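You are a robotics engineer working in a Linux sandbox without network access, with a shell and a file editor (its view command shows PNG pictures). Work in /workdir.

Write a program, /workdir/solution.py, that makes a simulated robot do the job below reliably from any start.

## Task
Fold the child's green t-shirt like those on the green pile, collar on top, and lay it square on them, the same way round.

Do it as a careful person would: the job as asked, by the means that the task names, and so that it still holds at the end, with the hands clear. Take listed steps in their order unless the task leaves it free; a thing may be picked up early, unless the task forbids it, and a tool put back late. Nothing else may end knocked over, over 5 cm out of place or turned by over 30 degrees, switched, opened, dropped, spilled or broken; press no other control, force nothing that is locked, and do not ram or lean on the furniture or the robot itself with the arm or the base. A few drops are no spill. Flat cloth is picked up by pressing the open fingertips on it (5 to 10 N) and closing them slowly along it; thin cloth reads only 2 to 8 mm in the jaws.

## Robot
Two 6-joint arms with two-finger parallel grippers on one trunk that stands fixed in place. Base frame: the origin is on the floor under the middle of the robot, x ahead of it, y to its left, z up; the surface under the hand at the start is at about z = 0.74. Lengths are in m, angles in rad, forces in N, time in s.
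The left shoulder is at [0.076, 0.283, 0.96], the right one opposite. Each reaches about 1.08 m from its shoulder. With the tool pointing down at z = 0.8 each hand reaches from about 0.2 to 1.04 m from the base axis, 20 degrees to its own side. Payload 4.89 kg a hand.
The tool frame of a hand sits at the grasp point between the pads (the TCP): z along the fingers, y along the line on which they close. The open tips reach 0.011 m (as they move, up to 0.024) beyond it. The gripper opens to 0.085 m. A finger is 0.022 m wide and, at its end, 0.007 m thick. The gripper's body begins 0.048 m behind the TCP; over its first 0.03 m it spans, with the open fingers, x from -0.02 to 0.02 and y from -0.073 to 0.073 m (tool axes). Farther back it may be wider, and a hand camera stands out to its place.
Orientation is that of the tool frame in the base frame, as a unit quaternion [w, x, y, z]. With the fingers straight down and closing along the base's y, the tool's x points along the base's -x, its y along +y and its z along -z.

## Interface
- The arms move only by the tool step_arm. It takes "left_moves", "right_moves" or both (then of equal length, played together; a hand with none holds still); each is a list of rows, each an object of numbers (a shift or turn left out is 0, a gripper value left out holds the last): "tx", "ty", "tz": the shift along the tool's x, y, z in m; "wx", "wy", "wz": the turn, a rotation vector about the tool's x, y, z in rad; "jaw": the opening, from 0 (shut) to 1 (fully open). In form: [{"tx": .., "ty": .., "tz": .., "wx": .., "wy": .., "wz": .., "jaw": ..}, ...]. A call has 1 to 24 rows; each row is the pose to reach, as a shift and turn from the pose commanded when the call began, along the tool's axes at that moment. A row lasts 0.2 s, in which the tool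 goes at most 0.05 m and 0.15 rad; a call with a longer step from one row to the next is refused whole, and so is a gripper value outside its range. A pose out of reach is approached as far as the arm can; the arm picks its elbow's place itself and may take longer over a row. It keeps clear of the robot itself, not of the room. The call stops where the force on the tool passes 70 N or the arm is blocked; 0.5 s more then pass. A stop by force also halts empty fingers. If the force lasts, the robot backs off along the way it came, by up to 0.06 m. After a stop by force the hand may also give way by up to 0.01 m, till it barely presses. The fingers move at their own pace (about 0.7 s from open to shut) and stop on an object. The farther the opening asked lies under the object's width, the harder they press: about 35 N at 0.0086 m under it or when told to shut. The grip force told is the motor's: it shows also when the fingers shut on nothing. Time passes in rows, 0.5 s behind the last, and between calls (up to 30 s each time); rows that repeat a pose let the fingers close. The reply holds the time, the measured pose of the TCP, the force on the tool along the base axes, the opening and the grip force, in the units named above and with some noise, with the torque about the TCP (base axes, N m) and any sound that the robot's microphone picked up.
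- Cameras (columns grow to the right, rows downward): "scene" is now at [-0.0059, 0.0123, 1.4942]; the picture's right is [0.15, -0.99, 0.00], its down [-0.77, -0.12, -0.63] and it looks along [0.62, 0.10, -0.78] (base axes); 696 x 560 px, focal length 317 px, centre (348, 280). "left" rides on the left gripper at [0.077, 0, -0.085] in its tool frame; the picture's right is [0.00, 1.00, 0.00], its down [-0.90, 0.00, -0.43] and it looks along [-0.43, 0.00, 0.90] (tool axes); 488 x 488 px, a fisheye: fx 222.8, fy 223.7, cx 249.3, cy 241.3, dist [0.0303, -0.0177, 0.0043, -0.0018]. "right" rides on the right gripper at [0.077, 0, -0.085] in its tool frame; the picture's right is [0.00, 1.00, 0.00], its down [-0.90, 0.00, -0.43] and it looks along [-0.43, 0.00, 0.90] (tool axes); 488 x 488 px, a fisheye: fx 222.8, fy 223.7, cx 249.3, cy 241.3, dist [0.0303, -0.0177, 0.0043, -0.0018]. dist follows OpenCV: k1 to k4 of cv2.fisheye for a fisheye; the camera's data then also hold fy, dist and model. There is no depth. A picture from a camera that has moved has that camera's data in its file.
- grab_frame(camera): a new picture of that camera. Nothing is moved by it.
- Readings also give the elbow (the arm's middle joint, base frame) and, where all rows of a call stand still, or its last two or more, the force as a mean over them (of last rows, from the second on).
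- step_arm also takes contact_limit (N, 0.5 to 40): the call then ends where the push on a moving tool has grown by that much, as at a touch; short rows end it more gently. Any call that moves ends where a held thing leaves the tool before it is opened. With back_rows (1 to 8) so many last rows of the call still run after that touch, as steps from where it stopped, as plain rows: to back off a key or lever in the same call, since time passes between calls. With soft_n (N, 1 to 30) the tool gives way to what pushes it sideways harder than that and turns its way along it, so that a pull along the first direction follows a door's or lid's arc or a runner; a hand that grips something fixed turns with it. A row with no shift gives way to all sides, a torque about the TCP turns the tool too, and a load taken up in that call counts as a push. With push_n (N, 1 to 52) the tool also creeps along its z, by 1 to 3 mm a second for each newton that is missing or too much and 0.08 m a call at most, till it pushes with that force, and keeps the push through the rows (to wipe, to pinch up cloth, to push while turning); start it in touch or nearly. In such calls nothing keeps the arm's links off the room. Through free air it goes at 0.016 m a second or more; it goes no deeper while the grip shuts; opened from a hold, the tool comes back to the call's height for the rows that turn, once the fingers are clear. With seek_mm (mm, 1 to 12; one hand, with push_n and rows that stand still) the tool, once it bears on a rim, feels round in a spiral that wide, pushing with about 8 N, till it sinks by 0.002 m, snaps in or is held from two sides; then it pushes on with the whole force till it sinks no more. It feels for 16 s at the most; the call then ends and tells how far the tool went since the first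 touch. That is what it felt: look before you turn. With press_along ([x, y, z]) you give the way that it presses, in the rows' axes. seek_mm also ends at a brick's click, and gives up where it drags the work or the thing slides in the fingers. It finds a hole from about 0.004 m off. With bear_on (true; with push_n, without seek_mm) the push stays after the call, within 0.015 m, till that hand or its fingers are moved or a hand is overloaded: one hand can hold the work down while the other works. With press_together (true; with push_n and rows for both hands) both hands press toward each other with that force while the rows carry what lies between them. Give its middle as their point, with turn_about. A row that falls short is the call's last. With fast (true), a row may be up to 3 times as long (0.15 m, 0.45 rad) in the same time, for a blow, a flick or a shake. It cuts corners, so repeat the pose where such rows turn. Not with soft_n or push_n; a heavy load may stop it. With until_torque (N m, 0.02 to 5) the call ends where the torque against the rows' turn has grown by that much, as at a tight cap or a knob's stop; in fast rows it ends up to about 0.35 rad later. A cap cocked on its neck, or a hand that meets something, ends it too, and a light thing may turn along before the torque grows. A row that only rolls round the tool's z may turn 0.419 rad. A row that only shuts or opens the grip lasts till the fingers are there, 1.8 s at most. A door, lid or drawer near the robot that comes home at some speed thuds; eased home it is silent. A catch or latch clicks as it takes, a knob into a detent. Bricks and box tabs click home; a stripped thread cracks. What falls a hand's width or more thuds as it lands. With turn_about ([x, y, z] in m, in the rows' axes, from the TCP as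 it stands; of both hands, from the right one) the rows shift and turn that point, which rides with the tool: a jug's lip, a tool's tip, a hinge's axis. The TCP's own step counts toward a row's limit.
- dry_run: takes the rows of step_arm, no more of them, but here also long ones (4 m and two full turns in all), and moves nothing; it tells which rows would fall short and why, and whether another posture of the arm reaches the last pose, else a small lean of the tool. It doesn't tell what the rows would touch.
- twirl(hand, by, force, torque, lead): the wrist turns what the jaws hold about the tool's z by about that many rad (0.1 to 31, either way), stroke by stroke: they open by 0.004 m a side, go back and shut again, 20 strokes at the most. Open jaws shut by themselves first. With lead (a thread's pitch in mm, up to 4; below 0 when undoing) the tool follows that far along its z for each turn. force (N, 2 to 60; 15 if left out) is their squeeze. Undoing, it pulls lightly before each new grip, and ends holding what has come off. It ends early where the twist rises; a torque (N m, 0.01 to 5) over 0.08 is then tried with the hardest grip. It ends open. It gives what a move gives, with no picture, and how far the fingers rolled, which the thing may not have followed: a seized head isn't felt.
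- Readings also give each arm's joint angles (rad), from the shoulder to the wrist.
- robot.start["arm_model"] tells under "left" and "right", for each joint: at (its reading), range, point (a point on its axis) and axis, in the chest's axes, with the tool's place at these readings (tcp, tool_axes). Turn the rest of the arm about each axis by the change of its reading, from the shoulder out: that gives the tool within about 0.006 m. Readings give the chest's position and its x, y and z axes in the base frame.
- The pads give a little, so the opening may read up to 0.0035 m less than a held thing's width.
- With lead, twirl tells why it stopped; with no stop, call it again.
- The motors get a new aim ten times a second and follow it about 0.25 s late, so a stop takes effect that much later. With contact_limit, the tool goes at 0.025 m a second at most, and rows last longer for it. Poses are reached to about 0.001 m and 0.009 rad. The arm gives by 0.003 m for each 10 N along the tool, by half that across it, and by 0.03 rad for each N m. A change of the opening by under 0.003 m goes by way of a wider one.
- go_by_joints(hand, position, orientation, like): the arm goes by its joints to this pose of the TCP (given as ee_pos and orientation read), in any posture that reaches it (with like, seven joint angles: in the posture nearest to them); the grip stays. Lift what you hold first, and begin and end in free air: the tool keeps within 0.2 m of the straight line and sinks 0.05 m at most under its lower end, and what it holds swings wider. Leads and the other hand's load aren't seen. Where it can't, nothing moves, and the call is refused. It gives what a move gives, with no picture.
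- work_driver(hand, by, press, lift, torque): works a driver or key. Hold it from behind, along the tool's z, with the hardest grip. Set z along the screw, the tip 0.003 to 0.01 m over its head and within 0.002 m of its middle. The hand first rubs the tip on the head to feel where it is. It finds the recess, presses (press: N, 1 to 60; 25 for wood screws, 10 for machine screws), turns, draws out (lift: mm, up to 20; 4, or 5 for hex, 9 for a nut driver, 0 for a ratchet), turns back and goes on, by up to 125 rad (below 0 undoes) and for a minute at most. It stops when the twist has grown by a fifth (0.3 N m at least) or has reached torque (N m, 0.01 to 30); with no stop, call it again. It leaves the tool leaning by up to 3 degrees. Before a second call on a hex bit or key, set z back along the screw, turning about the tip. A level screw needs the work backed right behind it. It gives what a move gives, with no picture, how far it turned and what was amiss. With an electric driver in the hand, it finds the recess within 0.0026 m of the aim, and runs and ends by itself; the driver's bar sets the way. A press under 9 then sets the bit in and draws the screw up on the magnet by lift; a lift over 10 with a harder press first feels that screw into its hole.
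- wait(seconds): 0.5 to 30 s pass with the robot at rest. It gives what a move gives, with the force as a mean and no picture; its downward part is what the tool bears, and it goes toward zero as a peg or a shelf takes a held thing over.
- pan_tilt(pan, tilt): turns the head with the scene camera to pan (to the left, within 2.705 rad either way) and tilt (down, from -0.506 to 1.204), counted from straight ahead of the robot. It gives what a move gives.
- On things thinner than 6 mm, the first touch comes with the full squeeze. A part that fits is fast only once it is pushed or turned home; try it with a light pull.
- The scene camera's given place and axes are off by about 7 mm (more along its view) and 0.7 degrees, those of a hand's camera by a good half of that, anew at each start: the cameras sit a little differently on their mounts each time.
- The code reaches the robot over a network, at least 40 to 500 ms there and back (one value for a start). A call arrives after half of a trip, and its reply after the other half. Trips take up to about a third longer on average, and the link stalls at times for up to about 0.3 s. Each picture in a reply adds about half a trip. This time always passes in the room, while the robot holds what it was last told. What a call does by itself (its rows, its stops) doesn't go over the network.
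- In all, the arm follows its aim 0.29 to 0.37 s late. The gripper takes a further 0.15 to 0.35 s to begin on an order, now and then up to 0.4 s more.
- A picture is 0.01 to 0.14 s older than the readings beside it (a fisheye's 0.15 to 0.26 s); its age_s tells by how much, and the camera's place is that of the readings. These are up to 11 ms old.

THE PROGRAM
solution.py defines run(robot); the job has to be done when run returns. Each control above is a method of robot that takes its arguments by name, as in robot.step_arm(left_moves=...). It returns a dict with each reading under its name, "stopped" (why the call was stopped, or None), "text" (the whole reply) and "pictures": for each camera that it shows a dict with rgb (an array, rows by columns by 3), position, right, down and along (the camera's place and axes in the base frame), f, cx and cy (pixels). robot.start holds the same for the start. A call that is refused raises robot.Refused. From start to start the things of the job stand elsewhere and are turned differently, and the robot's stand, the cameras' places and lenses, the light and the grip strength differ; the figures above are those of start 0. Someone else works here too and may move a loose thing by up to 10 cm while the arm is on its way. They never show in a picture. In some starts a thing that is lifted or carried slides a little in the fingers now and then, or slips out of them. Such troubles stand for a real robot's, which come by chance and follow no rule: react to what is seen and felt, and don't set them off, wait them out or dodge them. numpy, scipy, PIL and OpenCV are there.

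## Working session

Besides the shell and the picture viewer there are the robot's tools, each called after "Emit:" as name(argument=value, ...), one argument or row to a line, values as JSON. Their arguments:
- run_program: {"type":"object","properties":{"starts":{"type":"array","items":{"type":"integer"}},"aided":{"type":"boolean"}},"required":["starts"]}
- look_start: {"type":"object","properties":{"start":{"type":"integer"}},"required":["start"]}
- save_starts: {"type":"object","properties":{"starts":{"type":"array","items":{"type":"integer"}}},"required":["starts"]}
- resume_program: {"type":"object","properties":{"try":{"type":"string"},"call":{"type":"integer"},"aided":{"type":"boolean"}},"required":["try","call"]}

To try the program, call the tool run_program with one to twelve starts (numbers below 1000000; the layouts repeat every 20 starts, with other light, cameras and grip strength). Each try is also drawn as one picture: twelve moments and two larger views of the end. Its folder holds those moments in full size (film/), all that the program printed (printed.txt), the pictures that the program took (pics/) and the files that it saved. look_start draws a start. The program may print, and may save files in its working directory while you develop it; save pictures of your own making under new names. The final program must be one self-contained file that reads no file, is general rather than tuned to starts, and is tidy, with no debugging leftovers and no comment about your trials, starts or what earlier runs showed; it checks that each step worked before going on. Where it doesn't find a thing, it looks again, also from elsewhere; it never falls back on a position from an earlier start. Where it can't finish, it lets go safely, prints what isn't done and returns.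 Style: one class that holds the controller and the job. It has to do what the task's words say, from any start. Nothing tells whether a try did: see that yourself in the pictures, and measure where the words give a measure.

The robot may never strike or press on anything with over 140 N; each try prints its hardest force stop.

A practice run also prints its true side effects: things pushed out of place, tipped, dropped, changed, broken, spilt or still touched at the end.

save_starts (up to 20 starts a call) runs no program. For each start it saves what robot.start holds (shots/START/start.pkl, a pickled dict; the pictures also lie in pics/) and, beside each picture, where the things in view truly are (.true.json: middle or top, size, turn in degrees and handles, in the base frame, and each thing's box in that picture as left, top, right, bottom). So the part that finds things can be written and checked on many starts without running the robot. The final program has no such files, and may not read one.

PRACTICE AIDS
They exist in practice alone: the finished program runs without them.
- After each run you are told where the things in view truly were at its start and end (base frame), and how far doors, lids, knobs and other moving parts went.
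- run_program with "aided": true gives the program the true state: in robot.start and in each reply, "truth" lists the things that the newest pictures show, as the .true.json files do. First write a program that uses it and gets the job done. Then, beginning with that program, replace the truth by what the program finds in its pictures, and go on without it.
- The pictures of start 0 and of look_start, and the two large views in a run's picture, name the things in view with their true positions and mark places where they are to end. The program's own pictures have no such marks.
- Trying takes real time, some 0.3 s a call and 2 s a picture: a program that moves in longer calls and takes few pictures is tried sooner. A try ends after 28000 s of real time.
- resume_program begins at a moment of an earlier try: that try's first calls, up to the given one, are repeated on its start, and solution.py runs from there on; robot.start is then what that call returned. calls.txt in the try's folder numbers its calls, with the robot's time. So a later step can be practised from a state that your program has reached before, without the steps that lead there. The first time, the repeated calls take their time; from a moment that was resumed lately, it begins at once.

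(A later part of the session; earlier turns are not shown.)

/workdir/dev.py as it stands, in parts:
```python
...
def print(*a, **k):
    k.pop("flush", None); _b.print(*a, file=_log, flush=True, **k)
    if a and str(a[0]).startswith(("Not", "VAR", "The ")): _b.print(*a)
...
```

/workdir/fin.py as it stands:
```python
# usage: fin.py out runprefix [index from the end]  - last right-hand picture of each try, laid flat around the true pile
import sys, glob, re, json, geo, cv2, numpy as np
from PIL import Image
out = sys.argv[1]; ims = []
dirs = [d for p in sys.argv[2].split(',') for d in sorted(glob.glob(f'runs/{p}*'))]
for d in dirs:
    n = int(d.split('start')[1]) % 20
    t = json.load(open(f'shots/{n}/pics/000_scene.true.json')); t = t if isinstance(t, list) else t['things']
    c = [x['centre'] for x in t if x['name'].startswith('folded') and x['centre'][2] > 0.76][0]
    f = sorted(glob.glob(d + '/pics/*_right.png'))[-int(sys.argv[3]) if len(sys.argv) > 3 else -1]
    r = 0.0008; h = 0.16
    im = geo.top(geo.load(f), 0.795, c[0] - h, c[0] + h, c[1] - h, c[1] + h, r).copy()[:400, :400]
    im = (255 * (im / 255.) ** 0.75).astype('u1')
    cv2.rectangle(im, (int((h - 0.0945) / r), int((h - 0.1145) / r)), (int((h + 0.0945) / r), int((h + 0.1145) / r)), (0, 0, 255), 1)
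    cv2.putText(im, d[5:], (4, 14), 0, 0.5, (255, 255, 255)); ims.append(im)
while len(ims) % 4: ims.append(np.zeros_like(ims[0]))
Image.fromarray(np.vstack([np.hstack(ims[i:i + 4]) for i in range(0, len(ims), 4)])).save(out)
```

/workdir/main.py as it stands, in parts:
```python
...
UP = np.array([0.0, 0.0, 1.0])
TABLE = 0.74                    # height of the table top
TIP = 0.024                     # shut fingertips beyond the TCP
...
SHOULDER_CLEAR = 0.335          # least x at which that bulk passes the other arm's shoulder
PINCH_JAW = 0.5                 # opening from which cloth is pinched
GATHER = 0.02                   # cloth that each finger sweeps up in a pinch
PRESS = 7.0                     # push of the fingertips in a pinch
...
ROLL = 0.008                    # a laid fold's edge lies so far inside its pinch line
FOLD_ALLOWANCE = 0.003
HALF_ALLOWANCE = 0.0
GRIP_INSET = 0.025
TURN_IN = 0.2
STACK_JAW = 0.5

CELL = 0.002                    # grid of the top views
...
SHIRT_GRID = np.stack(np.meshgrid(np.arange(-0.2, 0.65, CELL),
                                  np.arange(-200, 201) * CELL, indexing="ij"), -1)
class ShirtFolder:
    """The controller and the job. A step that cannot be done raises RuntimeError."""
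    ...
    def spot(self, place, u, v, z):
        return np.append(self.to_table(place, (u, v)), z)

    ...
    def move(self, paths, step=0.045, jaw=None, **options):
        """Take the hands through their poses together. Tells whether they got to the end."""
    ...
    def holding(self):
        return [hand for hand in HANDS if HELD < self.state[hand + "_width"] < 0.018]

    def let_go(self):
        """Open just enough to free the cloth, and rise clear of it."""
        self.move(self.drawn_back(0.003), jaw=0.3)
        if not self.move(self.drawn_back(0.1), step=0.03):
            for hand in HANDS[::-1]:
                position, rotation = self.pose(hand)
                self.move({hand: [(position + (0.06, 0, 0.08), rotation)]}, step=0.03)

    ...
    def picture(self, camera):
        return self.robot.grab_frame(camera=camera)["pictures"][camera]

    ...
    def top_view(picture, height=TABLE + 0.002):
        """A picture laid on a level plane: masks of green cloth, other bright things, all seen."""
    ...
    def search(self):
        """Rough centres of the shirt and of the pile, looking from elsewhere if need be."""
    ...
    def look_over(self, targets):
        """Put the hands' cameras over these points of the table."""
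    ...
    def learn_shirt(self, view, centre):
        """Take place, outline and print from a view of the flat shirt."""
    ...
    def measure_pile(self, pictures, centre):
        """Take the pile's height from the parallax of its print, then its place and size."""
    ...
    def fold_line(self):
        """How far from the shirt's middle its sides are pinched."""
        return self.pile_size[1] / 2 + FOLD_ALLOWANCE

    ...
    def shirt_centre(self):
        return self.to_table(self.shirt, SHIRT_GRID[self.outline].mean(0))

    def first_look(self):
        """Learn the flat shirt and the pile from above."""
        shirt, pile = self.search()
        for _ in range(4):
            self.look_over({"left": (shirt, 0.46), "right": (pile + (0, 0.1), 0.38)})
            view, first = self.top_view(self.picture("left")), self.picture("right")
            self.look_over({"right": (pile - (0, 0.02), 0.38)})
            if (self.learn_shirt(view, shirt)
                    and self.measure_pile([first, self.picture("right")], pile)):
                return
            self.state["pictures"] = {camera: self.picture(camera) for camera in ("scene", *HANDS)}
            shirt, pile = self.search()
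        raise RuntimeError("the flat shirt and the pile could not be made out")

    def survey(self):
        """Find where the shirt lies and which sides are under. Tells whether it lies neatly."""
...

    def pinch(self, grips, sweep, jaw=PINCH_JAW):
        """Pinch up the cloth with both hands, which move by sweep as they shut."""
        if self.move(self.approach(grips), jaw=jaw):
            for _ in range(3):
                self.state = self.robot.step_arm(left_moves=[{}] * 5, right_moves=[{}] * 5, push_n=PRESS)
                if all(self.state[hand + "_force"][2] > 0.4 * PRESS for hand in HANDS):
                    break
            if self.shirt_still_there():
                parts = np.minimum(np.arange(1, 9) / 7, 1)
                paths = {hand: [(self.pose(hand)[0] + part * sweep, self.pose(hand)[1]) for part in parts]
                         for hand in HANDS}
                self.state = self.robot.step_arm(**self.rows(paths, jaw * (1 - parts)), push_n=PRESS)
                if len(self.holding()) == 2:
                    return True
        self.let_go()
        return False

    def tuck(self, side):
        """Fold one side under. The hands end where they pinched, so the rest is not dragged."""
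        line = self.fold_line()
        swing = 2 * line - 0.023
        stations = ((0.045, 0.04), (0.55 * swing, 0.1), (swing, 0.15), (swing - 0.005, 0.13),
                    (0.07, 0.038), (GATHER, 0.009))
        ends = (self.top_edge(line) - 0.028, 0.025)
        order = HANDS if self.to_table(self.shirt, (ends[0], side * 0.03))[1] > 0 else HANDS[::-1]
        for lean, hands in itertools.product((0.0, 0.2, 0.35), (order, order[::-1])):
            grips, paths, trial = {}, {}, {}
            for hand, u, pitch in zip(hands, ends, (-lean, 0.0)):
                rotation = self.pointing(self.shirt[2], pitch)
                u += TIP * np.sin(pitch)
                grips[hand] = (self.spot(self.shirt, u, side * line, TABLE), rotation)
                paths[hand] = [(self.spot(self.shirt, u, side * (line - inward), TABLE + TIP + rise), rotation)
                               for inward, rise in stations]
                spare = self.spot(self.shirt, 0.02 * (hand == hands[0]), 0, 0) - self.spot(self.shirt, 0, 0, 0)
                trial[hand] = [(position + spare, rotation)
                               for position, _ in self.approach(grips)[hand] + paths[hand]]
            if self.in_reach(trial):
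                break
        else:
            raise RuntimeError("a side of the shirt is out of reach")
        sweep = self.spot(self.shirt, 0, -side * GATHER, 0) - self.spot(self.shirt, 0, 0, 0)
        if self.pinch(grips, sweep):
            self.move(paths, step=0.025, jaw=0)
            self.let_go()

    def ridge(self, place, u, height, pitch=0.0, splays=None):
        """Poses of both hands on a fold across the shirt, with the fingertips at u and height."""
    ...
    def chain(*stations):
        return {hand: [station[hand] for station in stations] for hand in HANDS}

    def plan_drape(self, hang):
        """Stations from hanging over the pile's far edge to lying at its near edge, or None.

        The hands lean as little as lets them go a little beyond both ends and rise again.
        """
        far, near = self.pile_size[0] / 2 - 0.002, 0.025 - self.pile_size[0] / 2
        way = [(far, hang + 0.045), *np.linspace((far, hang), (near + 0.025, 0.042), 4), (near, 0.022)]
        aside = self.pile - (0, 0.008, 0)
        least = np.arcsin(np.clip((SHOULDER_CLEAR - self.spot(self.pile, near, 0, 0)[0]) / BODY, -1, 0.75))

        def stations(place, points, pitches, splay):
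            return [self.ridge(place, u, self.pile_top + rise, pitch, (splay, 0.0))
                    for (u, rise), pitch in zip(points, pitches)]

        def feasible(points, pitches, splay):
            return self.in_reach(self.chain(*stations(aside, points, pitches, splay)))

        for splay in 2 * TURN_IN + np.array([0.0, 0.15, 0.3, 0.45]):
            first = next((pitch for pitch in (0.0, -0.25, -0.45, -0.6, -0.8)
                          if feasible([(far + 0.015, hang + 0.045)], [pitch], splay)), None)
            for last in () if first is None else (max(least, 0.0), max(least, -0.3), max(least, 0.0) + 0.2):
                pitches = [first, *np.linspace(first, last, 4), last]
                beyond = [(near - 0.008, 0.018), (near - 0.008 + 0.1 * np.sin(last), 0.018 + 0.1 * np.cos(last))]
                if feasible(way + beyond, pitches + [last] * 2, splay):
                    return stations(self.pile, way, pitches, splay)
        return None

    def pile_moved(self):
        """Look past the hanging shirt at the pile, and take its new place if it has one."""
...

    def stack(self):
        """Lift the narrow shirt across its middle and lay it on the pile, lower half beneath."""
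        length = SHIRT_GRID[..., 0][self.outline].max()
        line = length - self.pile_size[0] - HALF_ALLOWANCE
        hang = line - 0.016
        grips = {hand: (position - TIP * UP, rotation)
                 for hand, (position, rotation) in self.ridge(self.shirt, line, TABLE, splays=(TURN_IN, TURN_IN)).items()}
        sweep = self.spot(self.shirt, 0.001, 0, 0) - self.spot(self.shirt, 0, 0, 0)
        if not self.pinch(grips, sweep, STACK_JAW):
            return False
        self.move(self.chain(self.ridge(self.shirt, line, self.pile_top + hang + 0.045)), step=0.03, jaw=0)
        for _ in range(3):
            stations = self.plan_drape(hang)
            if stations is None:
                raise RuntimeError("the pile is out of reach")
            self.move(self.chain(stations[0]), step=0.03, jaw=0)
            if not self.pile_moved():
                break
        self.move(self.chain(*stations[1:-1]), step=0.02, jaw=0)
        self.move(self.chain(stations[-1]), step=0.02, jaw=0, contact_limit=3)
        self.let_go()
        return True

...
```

```bash
cd /workdir && ls runs | tail -30 && cat runs/018_start*/printed.txt | head -60 && ls runs/$(ls runs | tail -1) && cat runs/$(ls runs | tail -1)/log.txt | cut -c1-220
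```

```text
014_start111
014_start112
014_start117
014_start118
015_start5
016_start120
016_start121
016_start122
016_start123
016_start124
016_start126
016_start127
016_start128
016_start131
016_start132
016_start137
016_start138
017_start122
018_start140
018_start142
018_start144
018_start145
018_start147
018_start148
018_start151
018_start152
018_start155
018_start156
018_start158
018_start159
VAR 0 {'TURN_IN': 0.2, 'STACK_JAW': 0.5}
VAR 2 {'TURN_IN': 0.2, 'STACK_JAW': 0.5}
VAR 4 {'TURN_IN': 0.2, 'STACK_JAW': 0.6}
VAR 5 {'TURN_IN': 0.15, 'STACK_JAW': 0.55}
VAR 7 {'TURN_IN': 0.2, 'STACK_JAW': 0.6}
VAR 8 {'TURN_IN': 0.15, 'STACK_JAW': 0.55}
VAR 11 {'TURN_IN': 0.2, 'STACK_JAW': 0.5}
VAR 12 {'TURN_IN': 0.2, 'STACK_JAW': 0.6}
VAR 15 {'TURN_IN': 0.15, 'STACK_JAW': 0.55}
VAR 16 {'TURN_IN': 0.25, 'STACK_JAW': 0.55}
VAR 18 {'TURN_IN': 0.25, 'STACK_JAW': 0.55}
VAR 19 {'TURN_IN': 0.25, 'STACK_JAW': 0.55}
calls.txt
film
film.png
log.txt
pics
printed.txt
solution.py
VAR 19 {'TURN_IN': 0.25, 'STACK_JAW': 0.55}
>> first_look []
   #1 dry every row is in reach
   #2 step t=2.6 real=3  | l [0.58  0.002 1.114] Fz0.1 w0.0850 g0 | r [ 0.439 -0.307  1.039] Fz-0.1 w0.0851 g0 
   #3 pic left
      truth green t-shirt [0.509, 0.007, 0.742] [[0.277, 0.172, 0.742], [0.279, -0.161, 0.742], [0.625, -0.245, 0.743], [0.623, 0.26, 0.743]] [0.712, 0.008, 0.742] 0.748
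      truth folded green t-shirt [0.35, -0.4, 0.771] -89.0
   #4 pic right
   #5 dry every row is in reach
   #6 step t=4.5 real=20  | l [0.58  0.002 1.114] Fz0.3 w0.0850 g0 | r [ 0.437 -0.432  1.031] Fz0.3 w0.0851 g0 
<< learn_shirt -> True
   #7 pic right
<< measure_pile -> True
<< first_look -> None shirt [0.2759 0.0006 0.0044] set() pile [ 0.3508 -0.3992  0.0392] [0.2138 0.1798] 0.7743955809195889
>> tuck [1]
   #8 dry every row is in reach
   #9 step t=9.8 real=39  | l [0.672 0.097 0.772] Fz0.9 w0.0426 g0 | r [0.305 0.095 0.77 ] Fz0.8 w0.0430 g0 
   #10 step t=11.5 real=72  | l [0.672 0.096 0.764] Fz9.0 w0.0428 g1 | r [0.305 0.094 0.764] Fz7.7 w0.0434 g0 
   #11 pic left
      truth green t-shirt [0.509, 0.007, 0.742] [[0.277, 0.172, 0.742], [0.278, -0.161, 0.742], [0.625, -0.245, 0.743], [0.623, 0.26, 0.743]] [0.712, 0.008, 0.742] 0.748
   #12 pic right
<< shirt_still_there -> True
   #13 step t=14.9 real=172  | l [0.674 0.077 0.766] Fz6.9 w0.0057 g4 | r [0.306 0.075 0.766] Fz7.0 w0.0033 g29 
<< pinch -> True
   #14 step t=19.6 real=276  | l [0.674 0.075 0.77 ] Fz0.9 w0.0053 g4 | r [0.3   0.074 0.769] Fz2.6 w0.0033 g29 
   #15 step t=21.5 real=312  | l [0.674 0.075 0.774] Fz-0.2 w0.0250 g0 | r [0.301 0.074 0.772] Fz-0.7 w0.0253 g0 
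   #16 step t=23.2 real=329  | l [0.672 0.076 0.874] Fz-0.3 w0.0250 g0 | r [0.299 0.074 0.872] Fz0.2 w0.0253 g0 
<< tuck -> None shirt [0.2759 0.0006 0.0044] set() pile [ 0.3508 -0.3992  0.0392] [0.2138 0.1798] 0.7743955809195889
>> survey []
   #17 dry every row is in reach
   #18 step t=26.7 real=333  | l [0.576 0.002 1.113] Fz0.7 w0.0852 g0 | r [ 0.434 -0.401  1.037] Fz0.8 w0.0851 g0 
   #19 pic left
      truth green t-shirt [0.507, -0.026, 0.745] [[0.276, 0.025, 0.742], [0.277, -0.153, 0.742], [0.624, -0.241, 0.743], [0.617, 0.01, 0.741]] [0.707, 0.008, 0.745] 0.762
<< fit -> [ 0.274  0.006 -0.   ]
<< misfit -> 0.035404
<< fit -> [0.2739 0.0019 0.0003]
<< misfit -> 0.0
<< fit -> [ 0.2749 -0.0826  0.0219]
<< misfit -> 0.013424
<< fit -> [ 0.2732 -0.0047  0.0171]
<< misfit -> 0.032588
   #20 pic right
<< fit -> [ 0.3504 -0.3995  0.0378]
<< survey -> True shirt [0.2739 0.0019 0.0003] {1} pile [ 0.3504 -0.3995  0.0378] [0.2138 0.1798] 0.7743955809195889
>> tuck [-1]
   #21 dry every row is in reach
   #22 step t=33.8 real=364  | l [ 0.303 -0.091  0.769] Fz-0.5 w0.0423 g0 | r [ 0.667 -0.09   0.767] Fz-0.7 w0.0423 g0 
   #23 step t=35.5 real=392  | l [ 0.303 -0.091  0.764] Fz10.1 w0.0428 g1 | r [ 0.667 -0.09   0.764] Fz8.0 w0.0423 g0 
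   #24 pic left
   #25 pic right
<< shirt_still_there -> True
   #26 step t=38.2 real=464  | l [ 0.304 -0.073  0.766] Fz8.7 w0.0042 g4 | r [ 0.668 -0.072  0.766] Fz8.5 w0.0043 g6 
<< pinch -> True
   #27 step t=43.0 real=546  | l [ 0.301 -0.07   0.768] Fz3.9 w0.0042 g4 | r [ 0.672 -0.069  0.77 ] Fz2.9 w0.0043 g7 
   #28 step t=44.8 real=568  | l [ 0.3   -0.069  0.771] Fz0.6 w0.0257 g0 | r [ 0.672 -0.068  0.772] Fz-0.1 w0.0256 g0 
   #29 step t=46.6 real=580  | l [ 0.298 -0.069  0.874] Fz0.8 w0.0257 g0 | r [ 0.673 -0.072  0.872] Fz-0.8 w0.0256 g0 
<< tuck -> None shirt [0.2739 0.0019 0.0003] {1} pile [ 0.3504 -0.3995  0.0378] [0.2138 0.1798] 0.7743955809195889
>> survey []
   #30 dry every row is in reach
   #31 step t=49.6 real=583  | l [0.579 0.001 1.112] Fz0.1 w0.0852 g0 | r [ 0.427 -0.396  1.038] Fz-0.3 w0.0850 g0 
   #32 pic left
      truth green t-shirt [0.507, 0.005, 0.748] [[0.277, 0.025, 0.742], [0.278, -0.023, 0.741], [0.62, 0.032, 0.745], [0.617, 0.01, 0.741]] [0.707, 0.011, 0.752] 0.769
<< fit -> [ 0.275  -0.0836  0.0321]
<< misfit -> 0.0696
<< fit -> [ 0.2737 -0.0005  0.007 ]
<< misfit -> 0.031672
<< fit -> [ 0.274  -0.0001  0.0003]
<< misfit -> 0.032316
<< fit -> [ 0.274 -0.     0.   ]
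<< misfit -> 0.0
   #33 pic right
<< fit -> [ 0.3503 -0.3993  0.0394]
<< survey -> True shirt [ 0.274 -0.     0.   ] {1, -1} pile [ 0.3503 -0.3993  0.0394] [0.2138 0.1798] 0.7743955809195889
>> stack []
   #34 step t=56.0 real=606  | l [0.505 0.066 0.77 ] Fz0.3 w0.0471 g0 | r [ 0.503 -0.051  0.767] Fz2.4 w0.0477 g0 
   #35 step t=57.7 real=624  | l [0.505 0.065 0.767] Fz6.0 w0.0471 g1 | r [ 0.503 -0.051  0.767] Fz5.8 w0.0477 g1 
   #36 pic left
      truth green t-shirt [0.506, 0.005, 0.747] [[0.277, 0.025, 0.742], [0.278, -0.023, 0.741], [0.62, 0.032, 0.745], [0.617, 0.01, 0.741]] [0.707, 0.011, 0.753] 0.768
   #37 pic right
<< shirt_still_there -> True
   #38 step t=67.6 real=808  | l [0.506 0.065 0.769] Fz6.2 w0.0072 g8 | r [ 0.505 -0.05   0.769] Fz8.1 w0.0072 g14 
<< pinch -> True
   #39 step t=70.6 real=860  | l [0.505 0.072 1.053] Fz-0.9 w0.0072 g8 | r [ 0.506 -0.06   1.058] Fz-0.9 w0.0068 g12 
   #40 dry every row is in reach
   #41 dry every row is in reach
   #42 step t=74.4 real=914  | l [ 0.452 -0.326  1.053] Fz-0.8 w0.0072 g8 | r [ 0.454 -0.455  1.054] Fz0.5 w0.0068 g11 
   #43 pic left
      truth green t-shirt [0.454, -0.391, 0.944] [[0.446, -0.345, 0.812], [0.441, -0.441, 0.818], [0.475, -0.37, 0.912], [0.445, -0.394, 0.89]] [0.478, -0.387, 0.846] 1.051
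   #44 pic right
      truth green t-shirt [0.453, -0.391, 0.944] [[0.443, -0.346, 0.812], [0.435, -0.438, 0.819], [0.474, -0.37, 0.912], [0.443, -0.393, 0.89]] [0.476, -0.387, 0.846] 1.051
<< fit -> [ 0.3422 -0.3997  0.0386]
<< pile_moved -> False
   #45 step t=79.2 real=1016  | l [ 0.297 -0.329  0.836] Fz0.3 w0.0068 g8 | r [ 0.306 -0.459  0.84 ] Fz0.0 w0.0065 g11 
   #46 step t=81.4 real=1062 stopped in row 3 (left hand): the force on the tool changed by as much as was asked; the commanded pose now lies on the row's line, as far along as the tool got | l [ 0.277 -0.33   0.819] Fz1
   #47 step t=82.6 real=1092  | l [ 0.278 -0.328  0.82 ] Fz1.5 w0.0257 g0 | r [ 0.285 -0.461  0.823] Fz0.7 w0.0258 g0 
   #48 step t=84.5 real=1119  | l [ 0.31  -0.278  0.898] Fz0.3 w0.0261 g0 | r [ 0.321 -0.46   0.914] Fz-1.0 w0.0258 g0 
<< stack -> True shirt [ 0.274 -0.     0.   ] {1, -1} pile [ 0.3503 -0.3993  0.0394] [0.2138 0.1798] 0.7743955809195889
   #49 step t=87.8 real=1122  | l [0.5   0.098 1.055] Fz0.0 w0.0261 g0 | r [ 0.343 -0.46   0.962] Fz-0.9 w0.0258 g0 
   #50 dry every row is in reach
   #51 step t=91.4 real=1127  | l [0.499 0.098 1.054] Fz0.8 w0.0261 g0 | r [ 0.428 -0.398  1.034] Fz0.4 w0.0850 g0 
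   #52 pic right
      truth green t-shirt [0.347, -0.394, 0.797] [[0.447, -0.325, 0.784], [0.443, -0.442, 0.796], [0.391, -0.37, 0.803], [0.401, -0.389, 0.79]] [0.449, -0.386, 0.797] 0.822
```

View /workdir/start0/pics/000_scene.png

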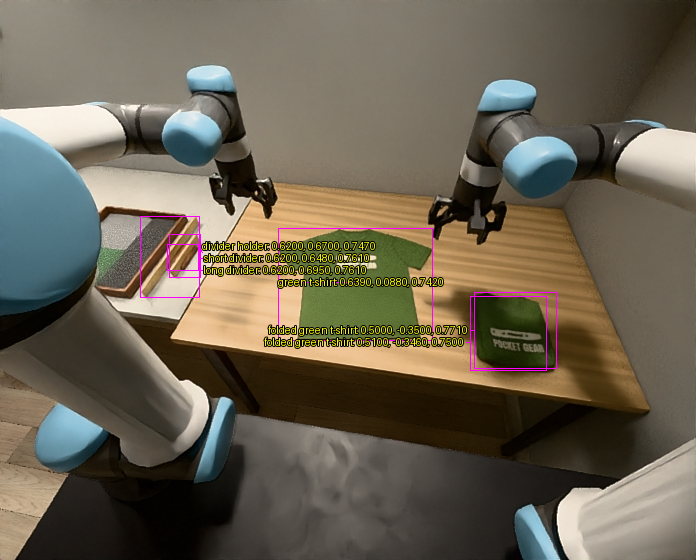

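```bash
cd /workdir && python fin.py /tmp/f18.png 018 && cat shots/0/pics/000_scene.true.json | head -80
```

```text
{"time_s": 0.0, "things": [{"name": "green t-shirt", "centre": [0.639, 0.088, 0.742], "corners": [[0.382, 0.212, 0.742], [0.44, -0.116, 0.742], [0.795, -0.141, 0.743], [0.708, 0.356, 0.743]], "top_z": 0.748, "own_corners": [[0.382, 0.212, 0.742], [0.44, -0.116, 0.742], [0.795, -0.141, 0.743], [0.708, 0.356, 0.743]], "lies_open": 1.0, "neck": [0.839, 0.123, 0.742], "box": [278, 228, 432, 340]}, {"name": "folded green t-shirt", "centre": [0.5, -0.35, 0.771], "size": [0.189, 0.229, 0.021], "yaw": -89.0, "tilt": 0, "foot_top_z": [0.761, 0.782], "box": [474, 292, 556, 368]}, {"name": "folded green t-shirt", "centre": [0.51, -0.346, 0.75], "size": [0.189, 0.229, 0.021], "yaw": -91.0, "tilt": 0, "foot_top_z": [0.738, 0.762], "box": [470, 296, 546, 370]}, {"name": "short divider", "centre": [0.62, 0.648, 0.761], "size": [0.169, 0.006, 0.032], "yaw": 0.0, "tilt": 0, "foot_top_z": [0.745, 0.777], "box": [169, 234, 200, 277]}, {"name": "divider holder", "centre": [0.62, 0.67, 0.747], "size": [0.1, 0.07, 0.015], "yaw": 0.0, "tilt": 0, "foot_top_z": [0.74, 0.755], "box": [167, 244, 198, 270]}, {"name": "long divider", "centre": [0.62, 0.695, 0.761], "size": [0.342, 0.012, 0.032], "yaw": 0.0, "tilt": 0, "foot_top_z": [0.745, 0.777], "box": [140, 216, 199, 297]}]}
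```

View /tmp/f18.png

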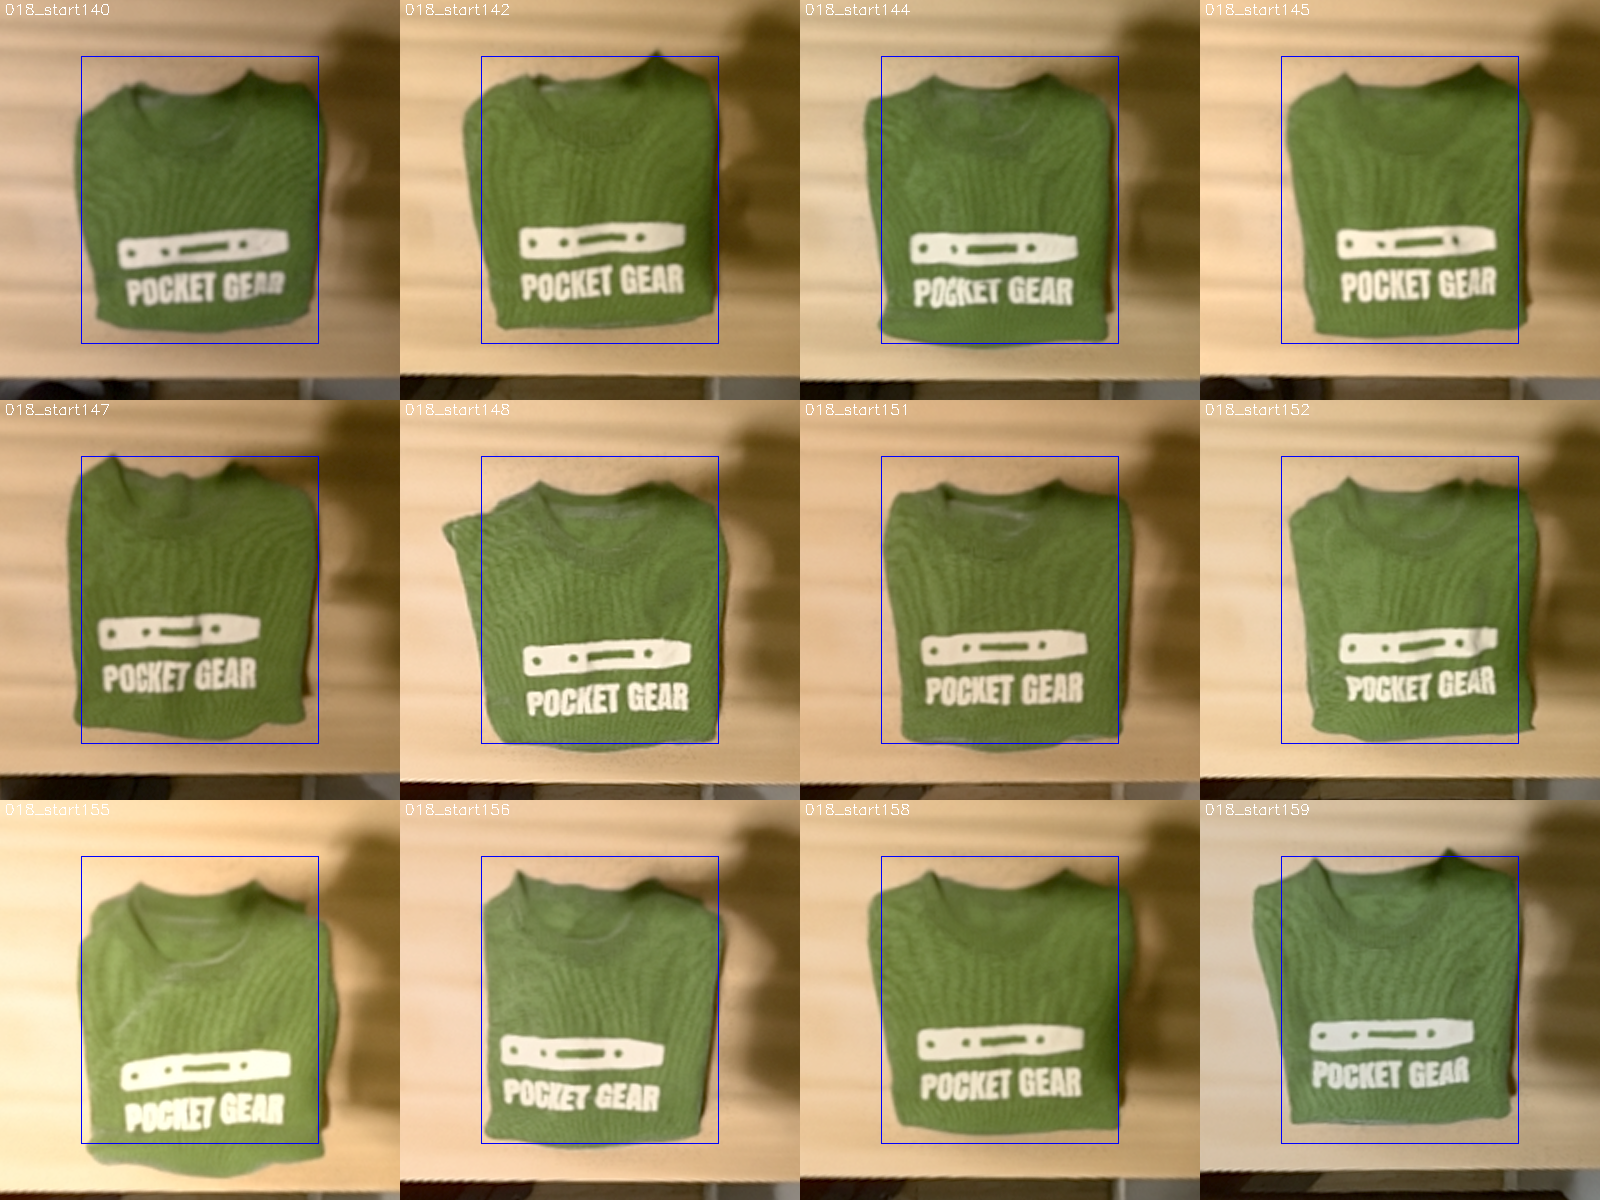

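View /workdir/runs/018_start144/film.png

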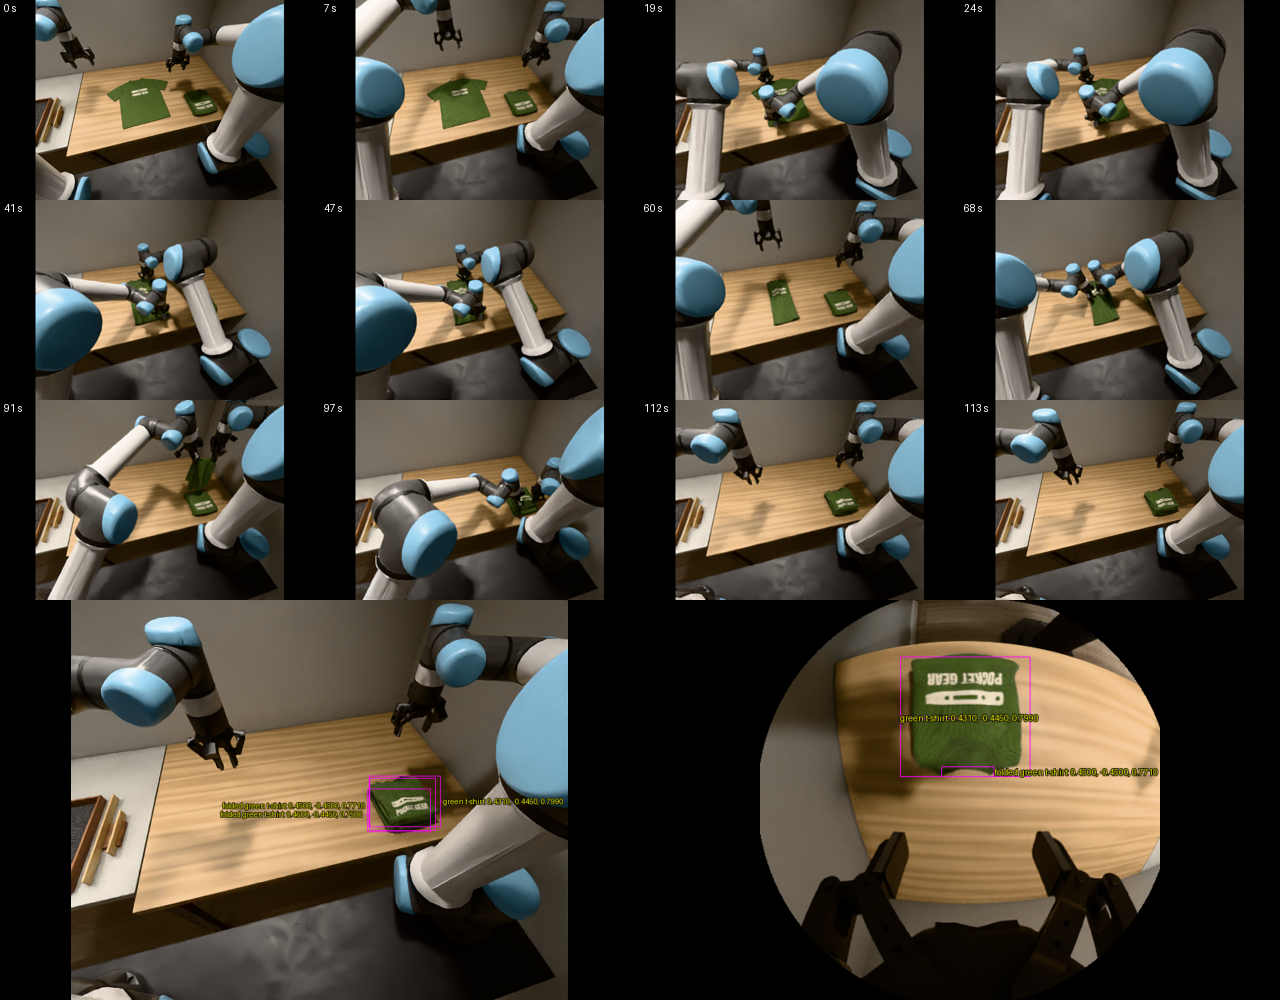

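```bash
cd /workdir && for d in runs/018*; do echo $d $(grep "truth green" $d/log.txt | tail -1 | cut -c26-) $(grep "truth folded" $d/log.txt | tail -1| cut -c33-); done; ls runs/018_start144/film
```

```text
runs/018_start140 [0.495, -0.352, 0.799] [[0.585, -0.318, 0.784], [0.601, -0.413, 0.789], [0.552, -0.324, 0.802], [0.526, -0.371, 0.787]] [0.591, -0.34, 0.789] 0.823 [0.5, -0.35, 0.771] -89.0
runs/018_start142 [0.396, -0.494, 0.799] [[0.489, -0.47, 0.796], [0.504, -0.553, 0.802], [0.426, -0.459, 0.809], [0.442, -0.507, 0.797]] [0.495, -0.491, 0.797] 0.824 [0.4, -0.5, 0.771] -89.0
runs/018_start144 [0.431, -0.445, 0.799] [[0.527, -0.414, 0.786], [0.523, -0.497, 0.795], [0.467, -0.427, 0.799], [0.459, -0.463, 0.787]] [0.539, -0.443, 0.786] 0.827 [0.45, -0.45, 0.771] -89.0
runs/018_start145 [0.491, -0.455, 0.796] [[0.588, -0.423, 0.79], [0.595, -0.484, 0.8], [0.518, -0.423, 0.797], [0.536, -0.467, 0.786]] [0.594, -0.454, 0.798] 0.818 [0.5, -0.45, 0.771] -89.0
runs/018_start147 [0.438, -0.294, 0.797] [[0.532, -0.273, 0.785], [0.514, -0.339, 0.789], [0.486, -0.261, 0.809], [0.475, -0.307, 0.793]] [0.547, -0.282, 0.794] 0.825 [0.45, -0.3, 0.771] -89.0
runs/018_start148 [0.434, -0.398, 0.799] [[0.51, -0.274, 0.793], [0.521, -0.421, 0.786], [0.469, -0.355, 0.815], [0.479, -0.421, 0.802]] [0.532, -0.402, 0.788] 0.825 [0.45, -0.4, 0.771] -89.0
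runs/018_start151 [0.337, -0.402, 0.798] [[0.428, -0.373, 0.787], [0.422, -0.441, 0.787], [0.37, -0.366, 0.809], [0.38, -0.41, 0.789]] [0.433, -0.392, 0.783] 0.822 [0.35, -0.4, 0.771] -89.0
runs/018_start152 [0.337, -0.458, 0.798] [[0.436, -0.429, 0.786], [0.422, -0.48, 0.793], [0.387, -0.44, 0.813], [0.373, -0.47, 0.792]] [0.438, -0.454, 0.79] 0.825 [0.35, -0.45, 0.771] -89.0
runs/018_start155 [0.319, -0.405, 0.798] [[0.421, -0.378, 0.786], [0.413, -0.459, 0.79], [0.369, -0.375, 0.795], [0.35, -0.42, 0.786]] [0.422, -0.396, 0.786] 0.832 [0.35, -0.4, 0.771] -89.0
runs/018_start156 [0.385, -0.395, 0.799] [[0.478, -0.393, 0.788], [0.486, -0.461, 0.793], [0.427, -0.363, 0.814], [0.42, -0.427, 0.786]] [0.493, -0.384, 0.803] 0.826 [0.4, -0.4, 0.771] -89.0
runs/018_start158 [0.394, -0.499, 0.798] [[0.49, -0.458, 0.783], [0.492, -0.547, 0.791], [0.435, -0.468, 0.812], [0.443, -0.504, 0.79]] [0.49, -0.495, 0.796] 0.821 [0.4, -0.5, 0.771] -89.0
runs/018_start159 [0.347, -0.394, 0.797] [[0.447, -0.325, 0.784], [0.443, -0.442, 0.796], [0.391, -0.37, 0.803], [0.401, -0.389, 0.79]] [0.449, -0.386, 0.797] 0.822 [0.35, -0.4, 0.771] -89.0
00_0s.png
01_7s.png
02_19s.png
03_24s.png
04_41s.png
05_47s.png
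06_60s.png
07_68s.png
08_91s.png
09_97s.png
10_112s.png
11_113s.png
```

```bash
cd /workdir && cp main.py main_v2.py && python - <<'EOF'
import re
s = open('main.py').read()

s = s.replace('''PINCH_JAW = 0.5                 # opening from which cloth is pinched
GATHER = 0.02 ''', '''TUCK_JAW = 0.5                  # opening from which a side of the shirt is pinched
STACK_JAW = 0.55                # opening from which the narrow shirt is pinched
GATHER = 0.02 ''')
s = s.replace('''FOLD_ALLOWANCE = 0.003
HALF_ALLOWANCE = 0.0
GRIP_INSET = 0.025
TURN_IN = 0.2
STACK_JAW = 0.5
''', '''GRIP_INSET = 0.025              # the narrow shirt is held so far inside its edges
TURN_IN = 0.21                  # each grip on it turns inward by this, which keeps the flaps in
''')
s = s.replace("self.pile_size[1] / 2 + FOLD_ALLOWANCE", "self.pile_size[1] / 2")
s = s.replace("def pinch(self, grips, sweep, jaw=PINCH_JAW):", "def pinch(self, grips, sweep, jaw):")

# first look / inspection share the look at the pile
s = s.replace('''    def first_look(self):
        """Learn the flat shirt and the pile from above."""
        shirt, pile = self.search()
        for _ in range(4):
            self.look_over({"left": (shirt, 0.46), "right": (pile + (0, 0.1), 0.38)})
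            view, first = self.top_view(self.picture("left")), self.picture("right")
            self.look_over({"right": (pile - (0, 0.02), 0.38)})
            if (self.learn_shirt(view, shirt)
                    and self.measure_pile([first, self.picture("right")], pile)):
                return
''', '''    def look_at_both(self, shirt, pile):
        """A top view around the first point, and two pictures around the second."""
        self.look_over({"left": (shirt, 0.46), "right": (pile + (0, 0.1), 0.38)})
        view, first = self.top_view(self.picture("left")), self.picture("right")
        self.look_over({"right": (pile - (0, 0.02), 0.38)})
        return view, [first, self.picture("right")]

    def first_look(self):
        """Learn the flat shirt and the pile from above."""
        shirt, pile = self.search()
        for _ in range(4):
            view, pictures = self.look_at_both(shirt, pile)
            if self.learn_shirt(view, shirt) and self.measure_pile(pictures, pile):
                return
''')

s = s.replace('''        if self.pinch(grips, sweep):
            self.move(paths, step=0.025, jaw=0)
            self.let_go()
''', '''        if self.pinch(grips, sweep, TUCK_JAW):
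            if not self.move(paths, step=0.025, jaw=0):
                self.move({hand: poses[-1:] for hand, poses in paths.items()}, step=0.025, jaw=0)
            self.let_go()
''')
s = s.replace("far, near = self.pile_size[0] / 2 - 0.002, 0.025 - self.pile_size[0] / 2",
              "far, near = 0.004 + self.pile_size[0] / 2, 0.031 - self.pile_size[0] / 2")

i = s.index("    def stack(self):")
s = s[:i] + '''    def carried(self, *stations, step=0.03):
        """Move with the cloth. Tells whether both hands got there with it."""
        return self.move(self.chain(*stations), step, jaw=0) and len(self.holding()) == 2

    def stack(self):
        """Lift the narrow shirt across its middle and lay it on the pile, lower half beneath."""
        line = SHIRT_GRID[..., 0][self.outline].max() - self.pile_size[0]
        hang = line - 0.016
        grips = {hand: (position - TIP * UP, rotation) for hand, (position, rotation)
                 in self.ridge(self.shirt, line, TABLE, splays=(TURN_IN, TURN_IN)).items()}
        if not self.pinch(grips, np.zeros(3), STACK_JAW):
            return False
        lifted = self.ridge(self.shirt, line, self.pile_top + hang + 0.045)
        going = self.carried(lifted)
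        for _ in range(3):
            stations = going and self.plan_drape(hang)
            going = bool(stations) and self.carried(stations[0])
            if not going or not self.pile_moved():
                break
        if going and self.carried(*stations[1:-1], step=0.02):
            self.move(self.chain(stations[-1]), step=0.02, jaw=0, contact_limit=3)
            self.let_go()
            return True
        if self.holding():
            self.move(self.chain(lifted, self.ridge(self.shirt, line, TABLE + 0.03)), step=0.03, jaw=0)
        self.let_go()
        return False

    def inspect(self):
        """The pile has to look as before, only higher, and the shirt's old place to be bare."""
        place, size, top = self.pile, self.pile_size, self.pile_top
        for _ in range(2):
            view, pictures = self.look_at_both(self.shirt_centre(), place[:2])
            if self.measure_pile(pictures, place[:2]):
                break
        else:
            raise RuntimeError("the shirt cannot be made out on the pile")
        if self.pile_top < top + 0.005:
            raise RuntimeError("the shirt does not lie on the pile")
        if np.any(np.abs(self.pile_size - size) > 0.05):
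            raise RuntimeError("the shirt is not folded to the size of the others")
        if np.linalg.norm(self.pile[:2] - place[:2]) > 0.03 or np.cos(self.pile[2] - place[2]) < 0.98:
            raise RuntimeError("the shirt does not lie square on the pile")

    def run(self):
        try:
            self.first_look()
            for _ in range(8):
                if len(self.tucked) < 2:
                    self.tuck(-1 if 1 in self.tucked else 1)
                elif self.stack():
                    self.inspect()
                    return
                if not self.survey():
                    raise RuntimeError("the shirt is rumpled")
            raise RuntimeError("the shirt could not be folded")
        except (RuntimeError, self.robot.Refused) as trouble:
            print("Not done:", trouble)


def run(robot):
    ShirtFolder(robot).run()
'''
s = s.replace("        if not self.pinch(grips, np.zeros(3), STACK_JAW):", "        sweep = self.spot(self.shirt, 0.001, 0, 0) - self.spot(self.shirt, 0, 0, 0)\n        if not self.pinch(grips, sweep, STACK_JAW):")
open('main.py','w').write(s)
EOF
cat main.py dev.py > solution.py && python -c "import ast;ast.parse(open('solution.py').read())" && grep -n "pile_moved\|look_at_both" main.py
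```

```text
373:    def look_at_both(self, shirt, pile):
384:            view, pictures = self.look_at_both(shirt, pile)
530:    def pile_moved(self):
559:            if not going or not self.pile_moved():
574:            view, pictures = self.look_at_both(self.shirt_centre(), place[:2])
```

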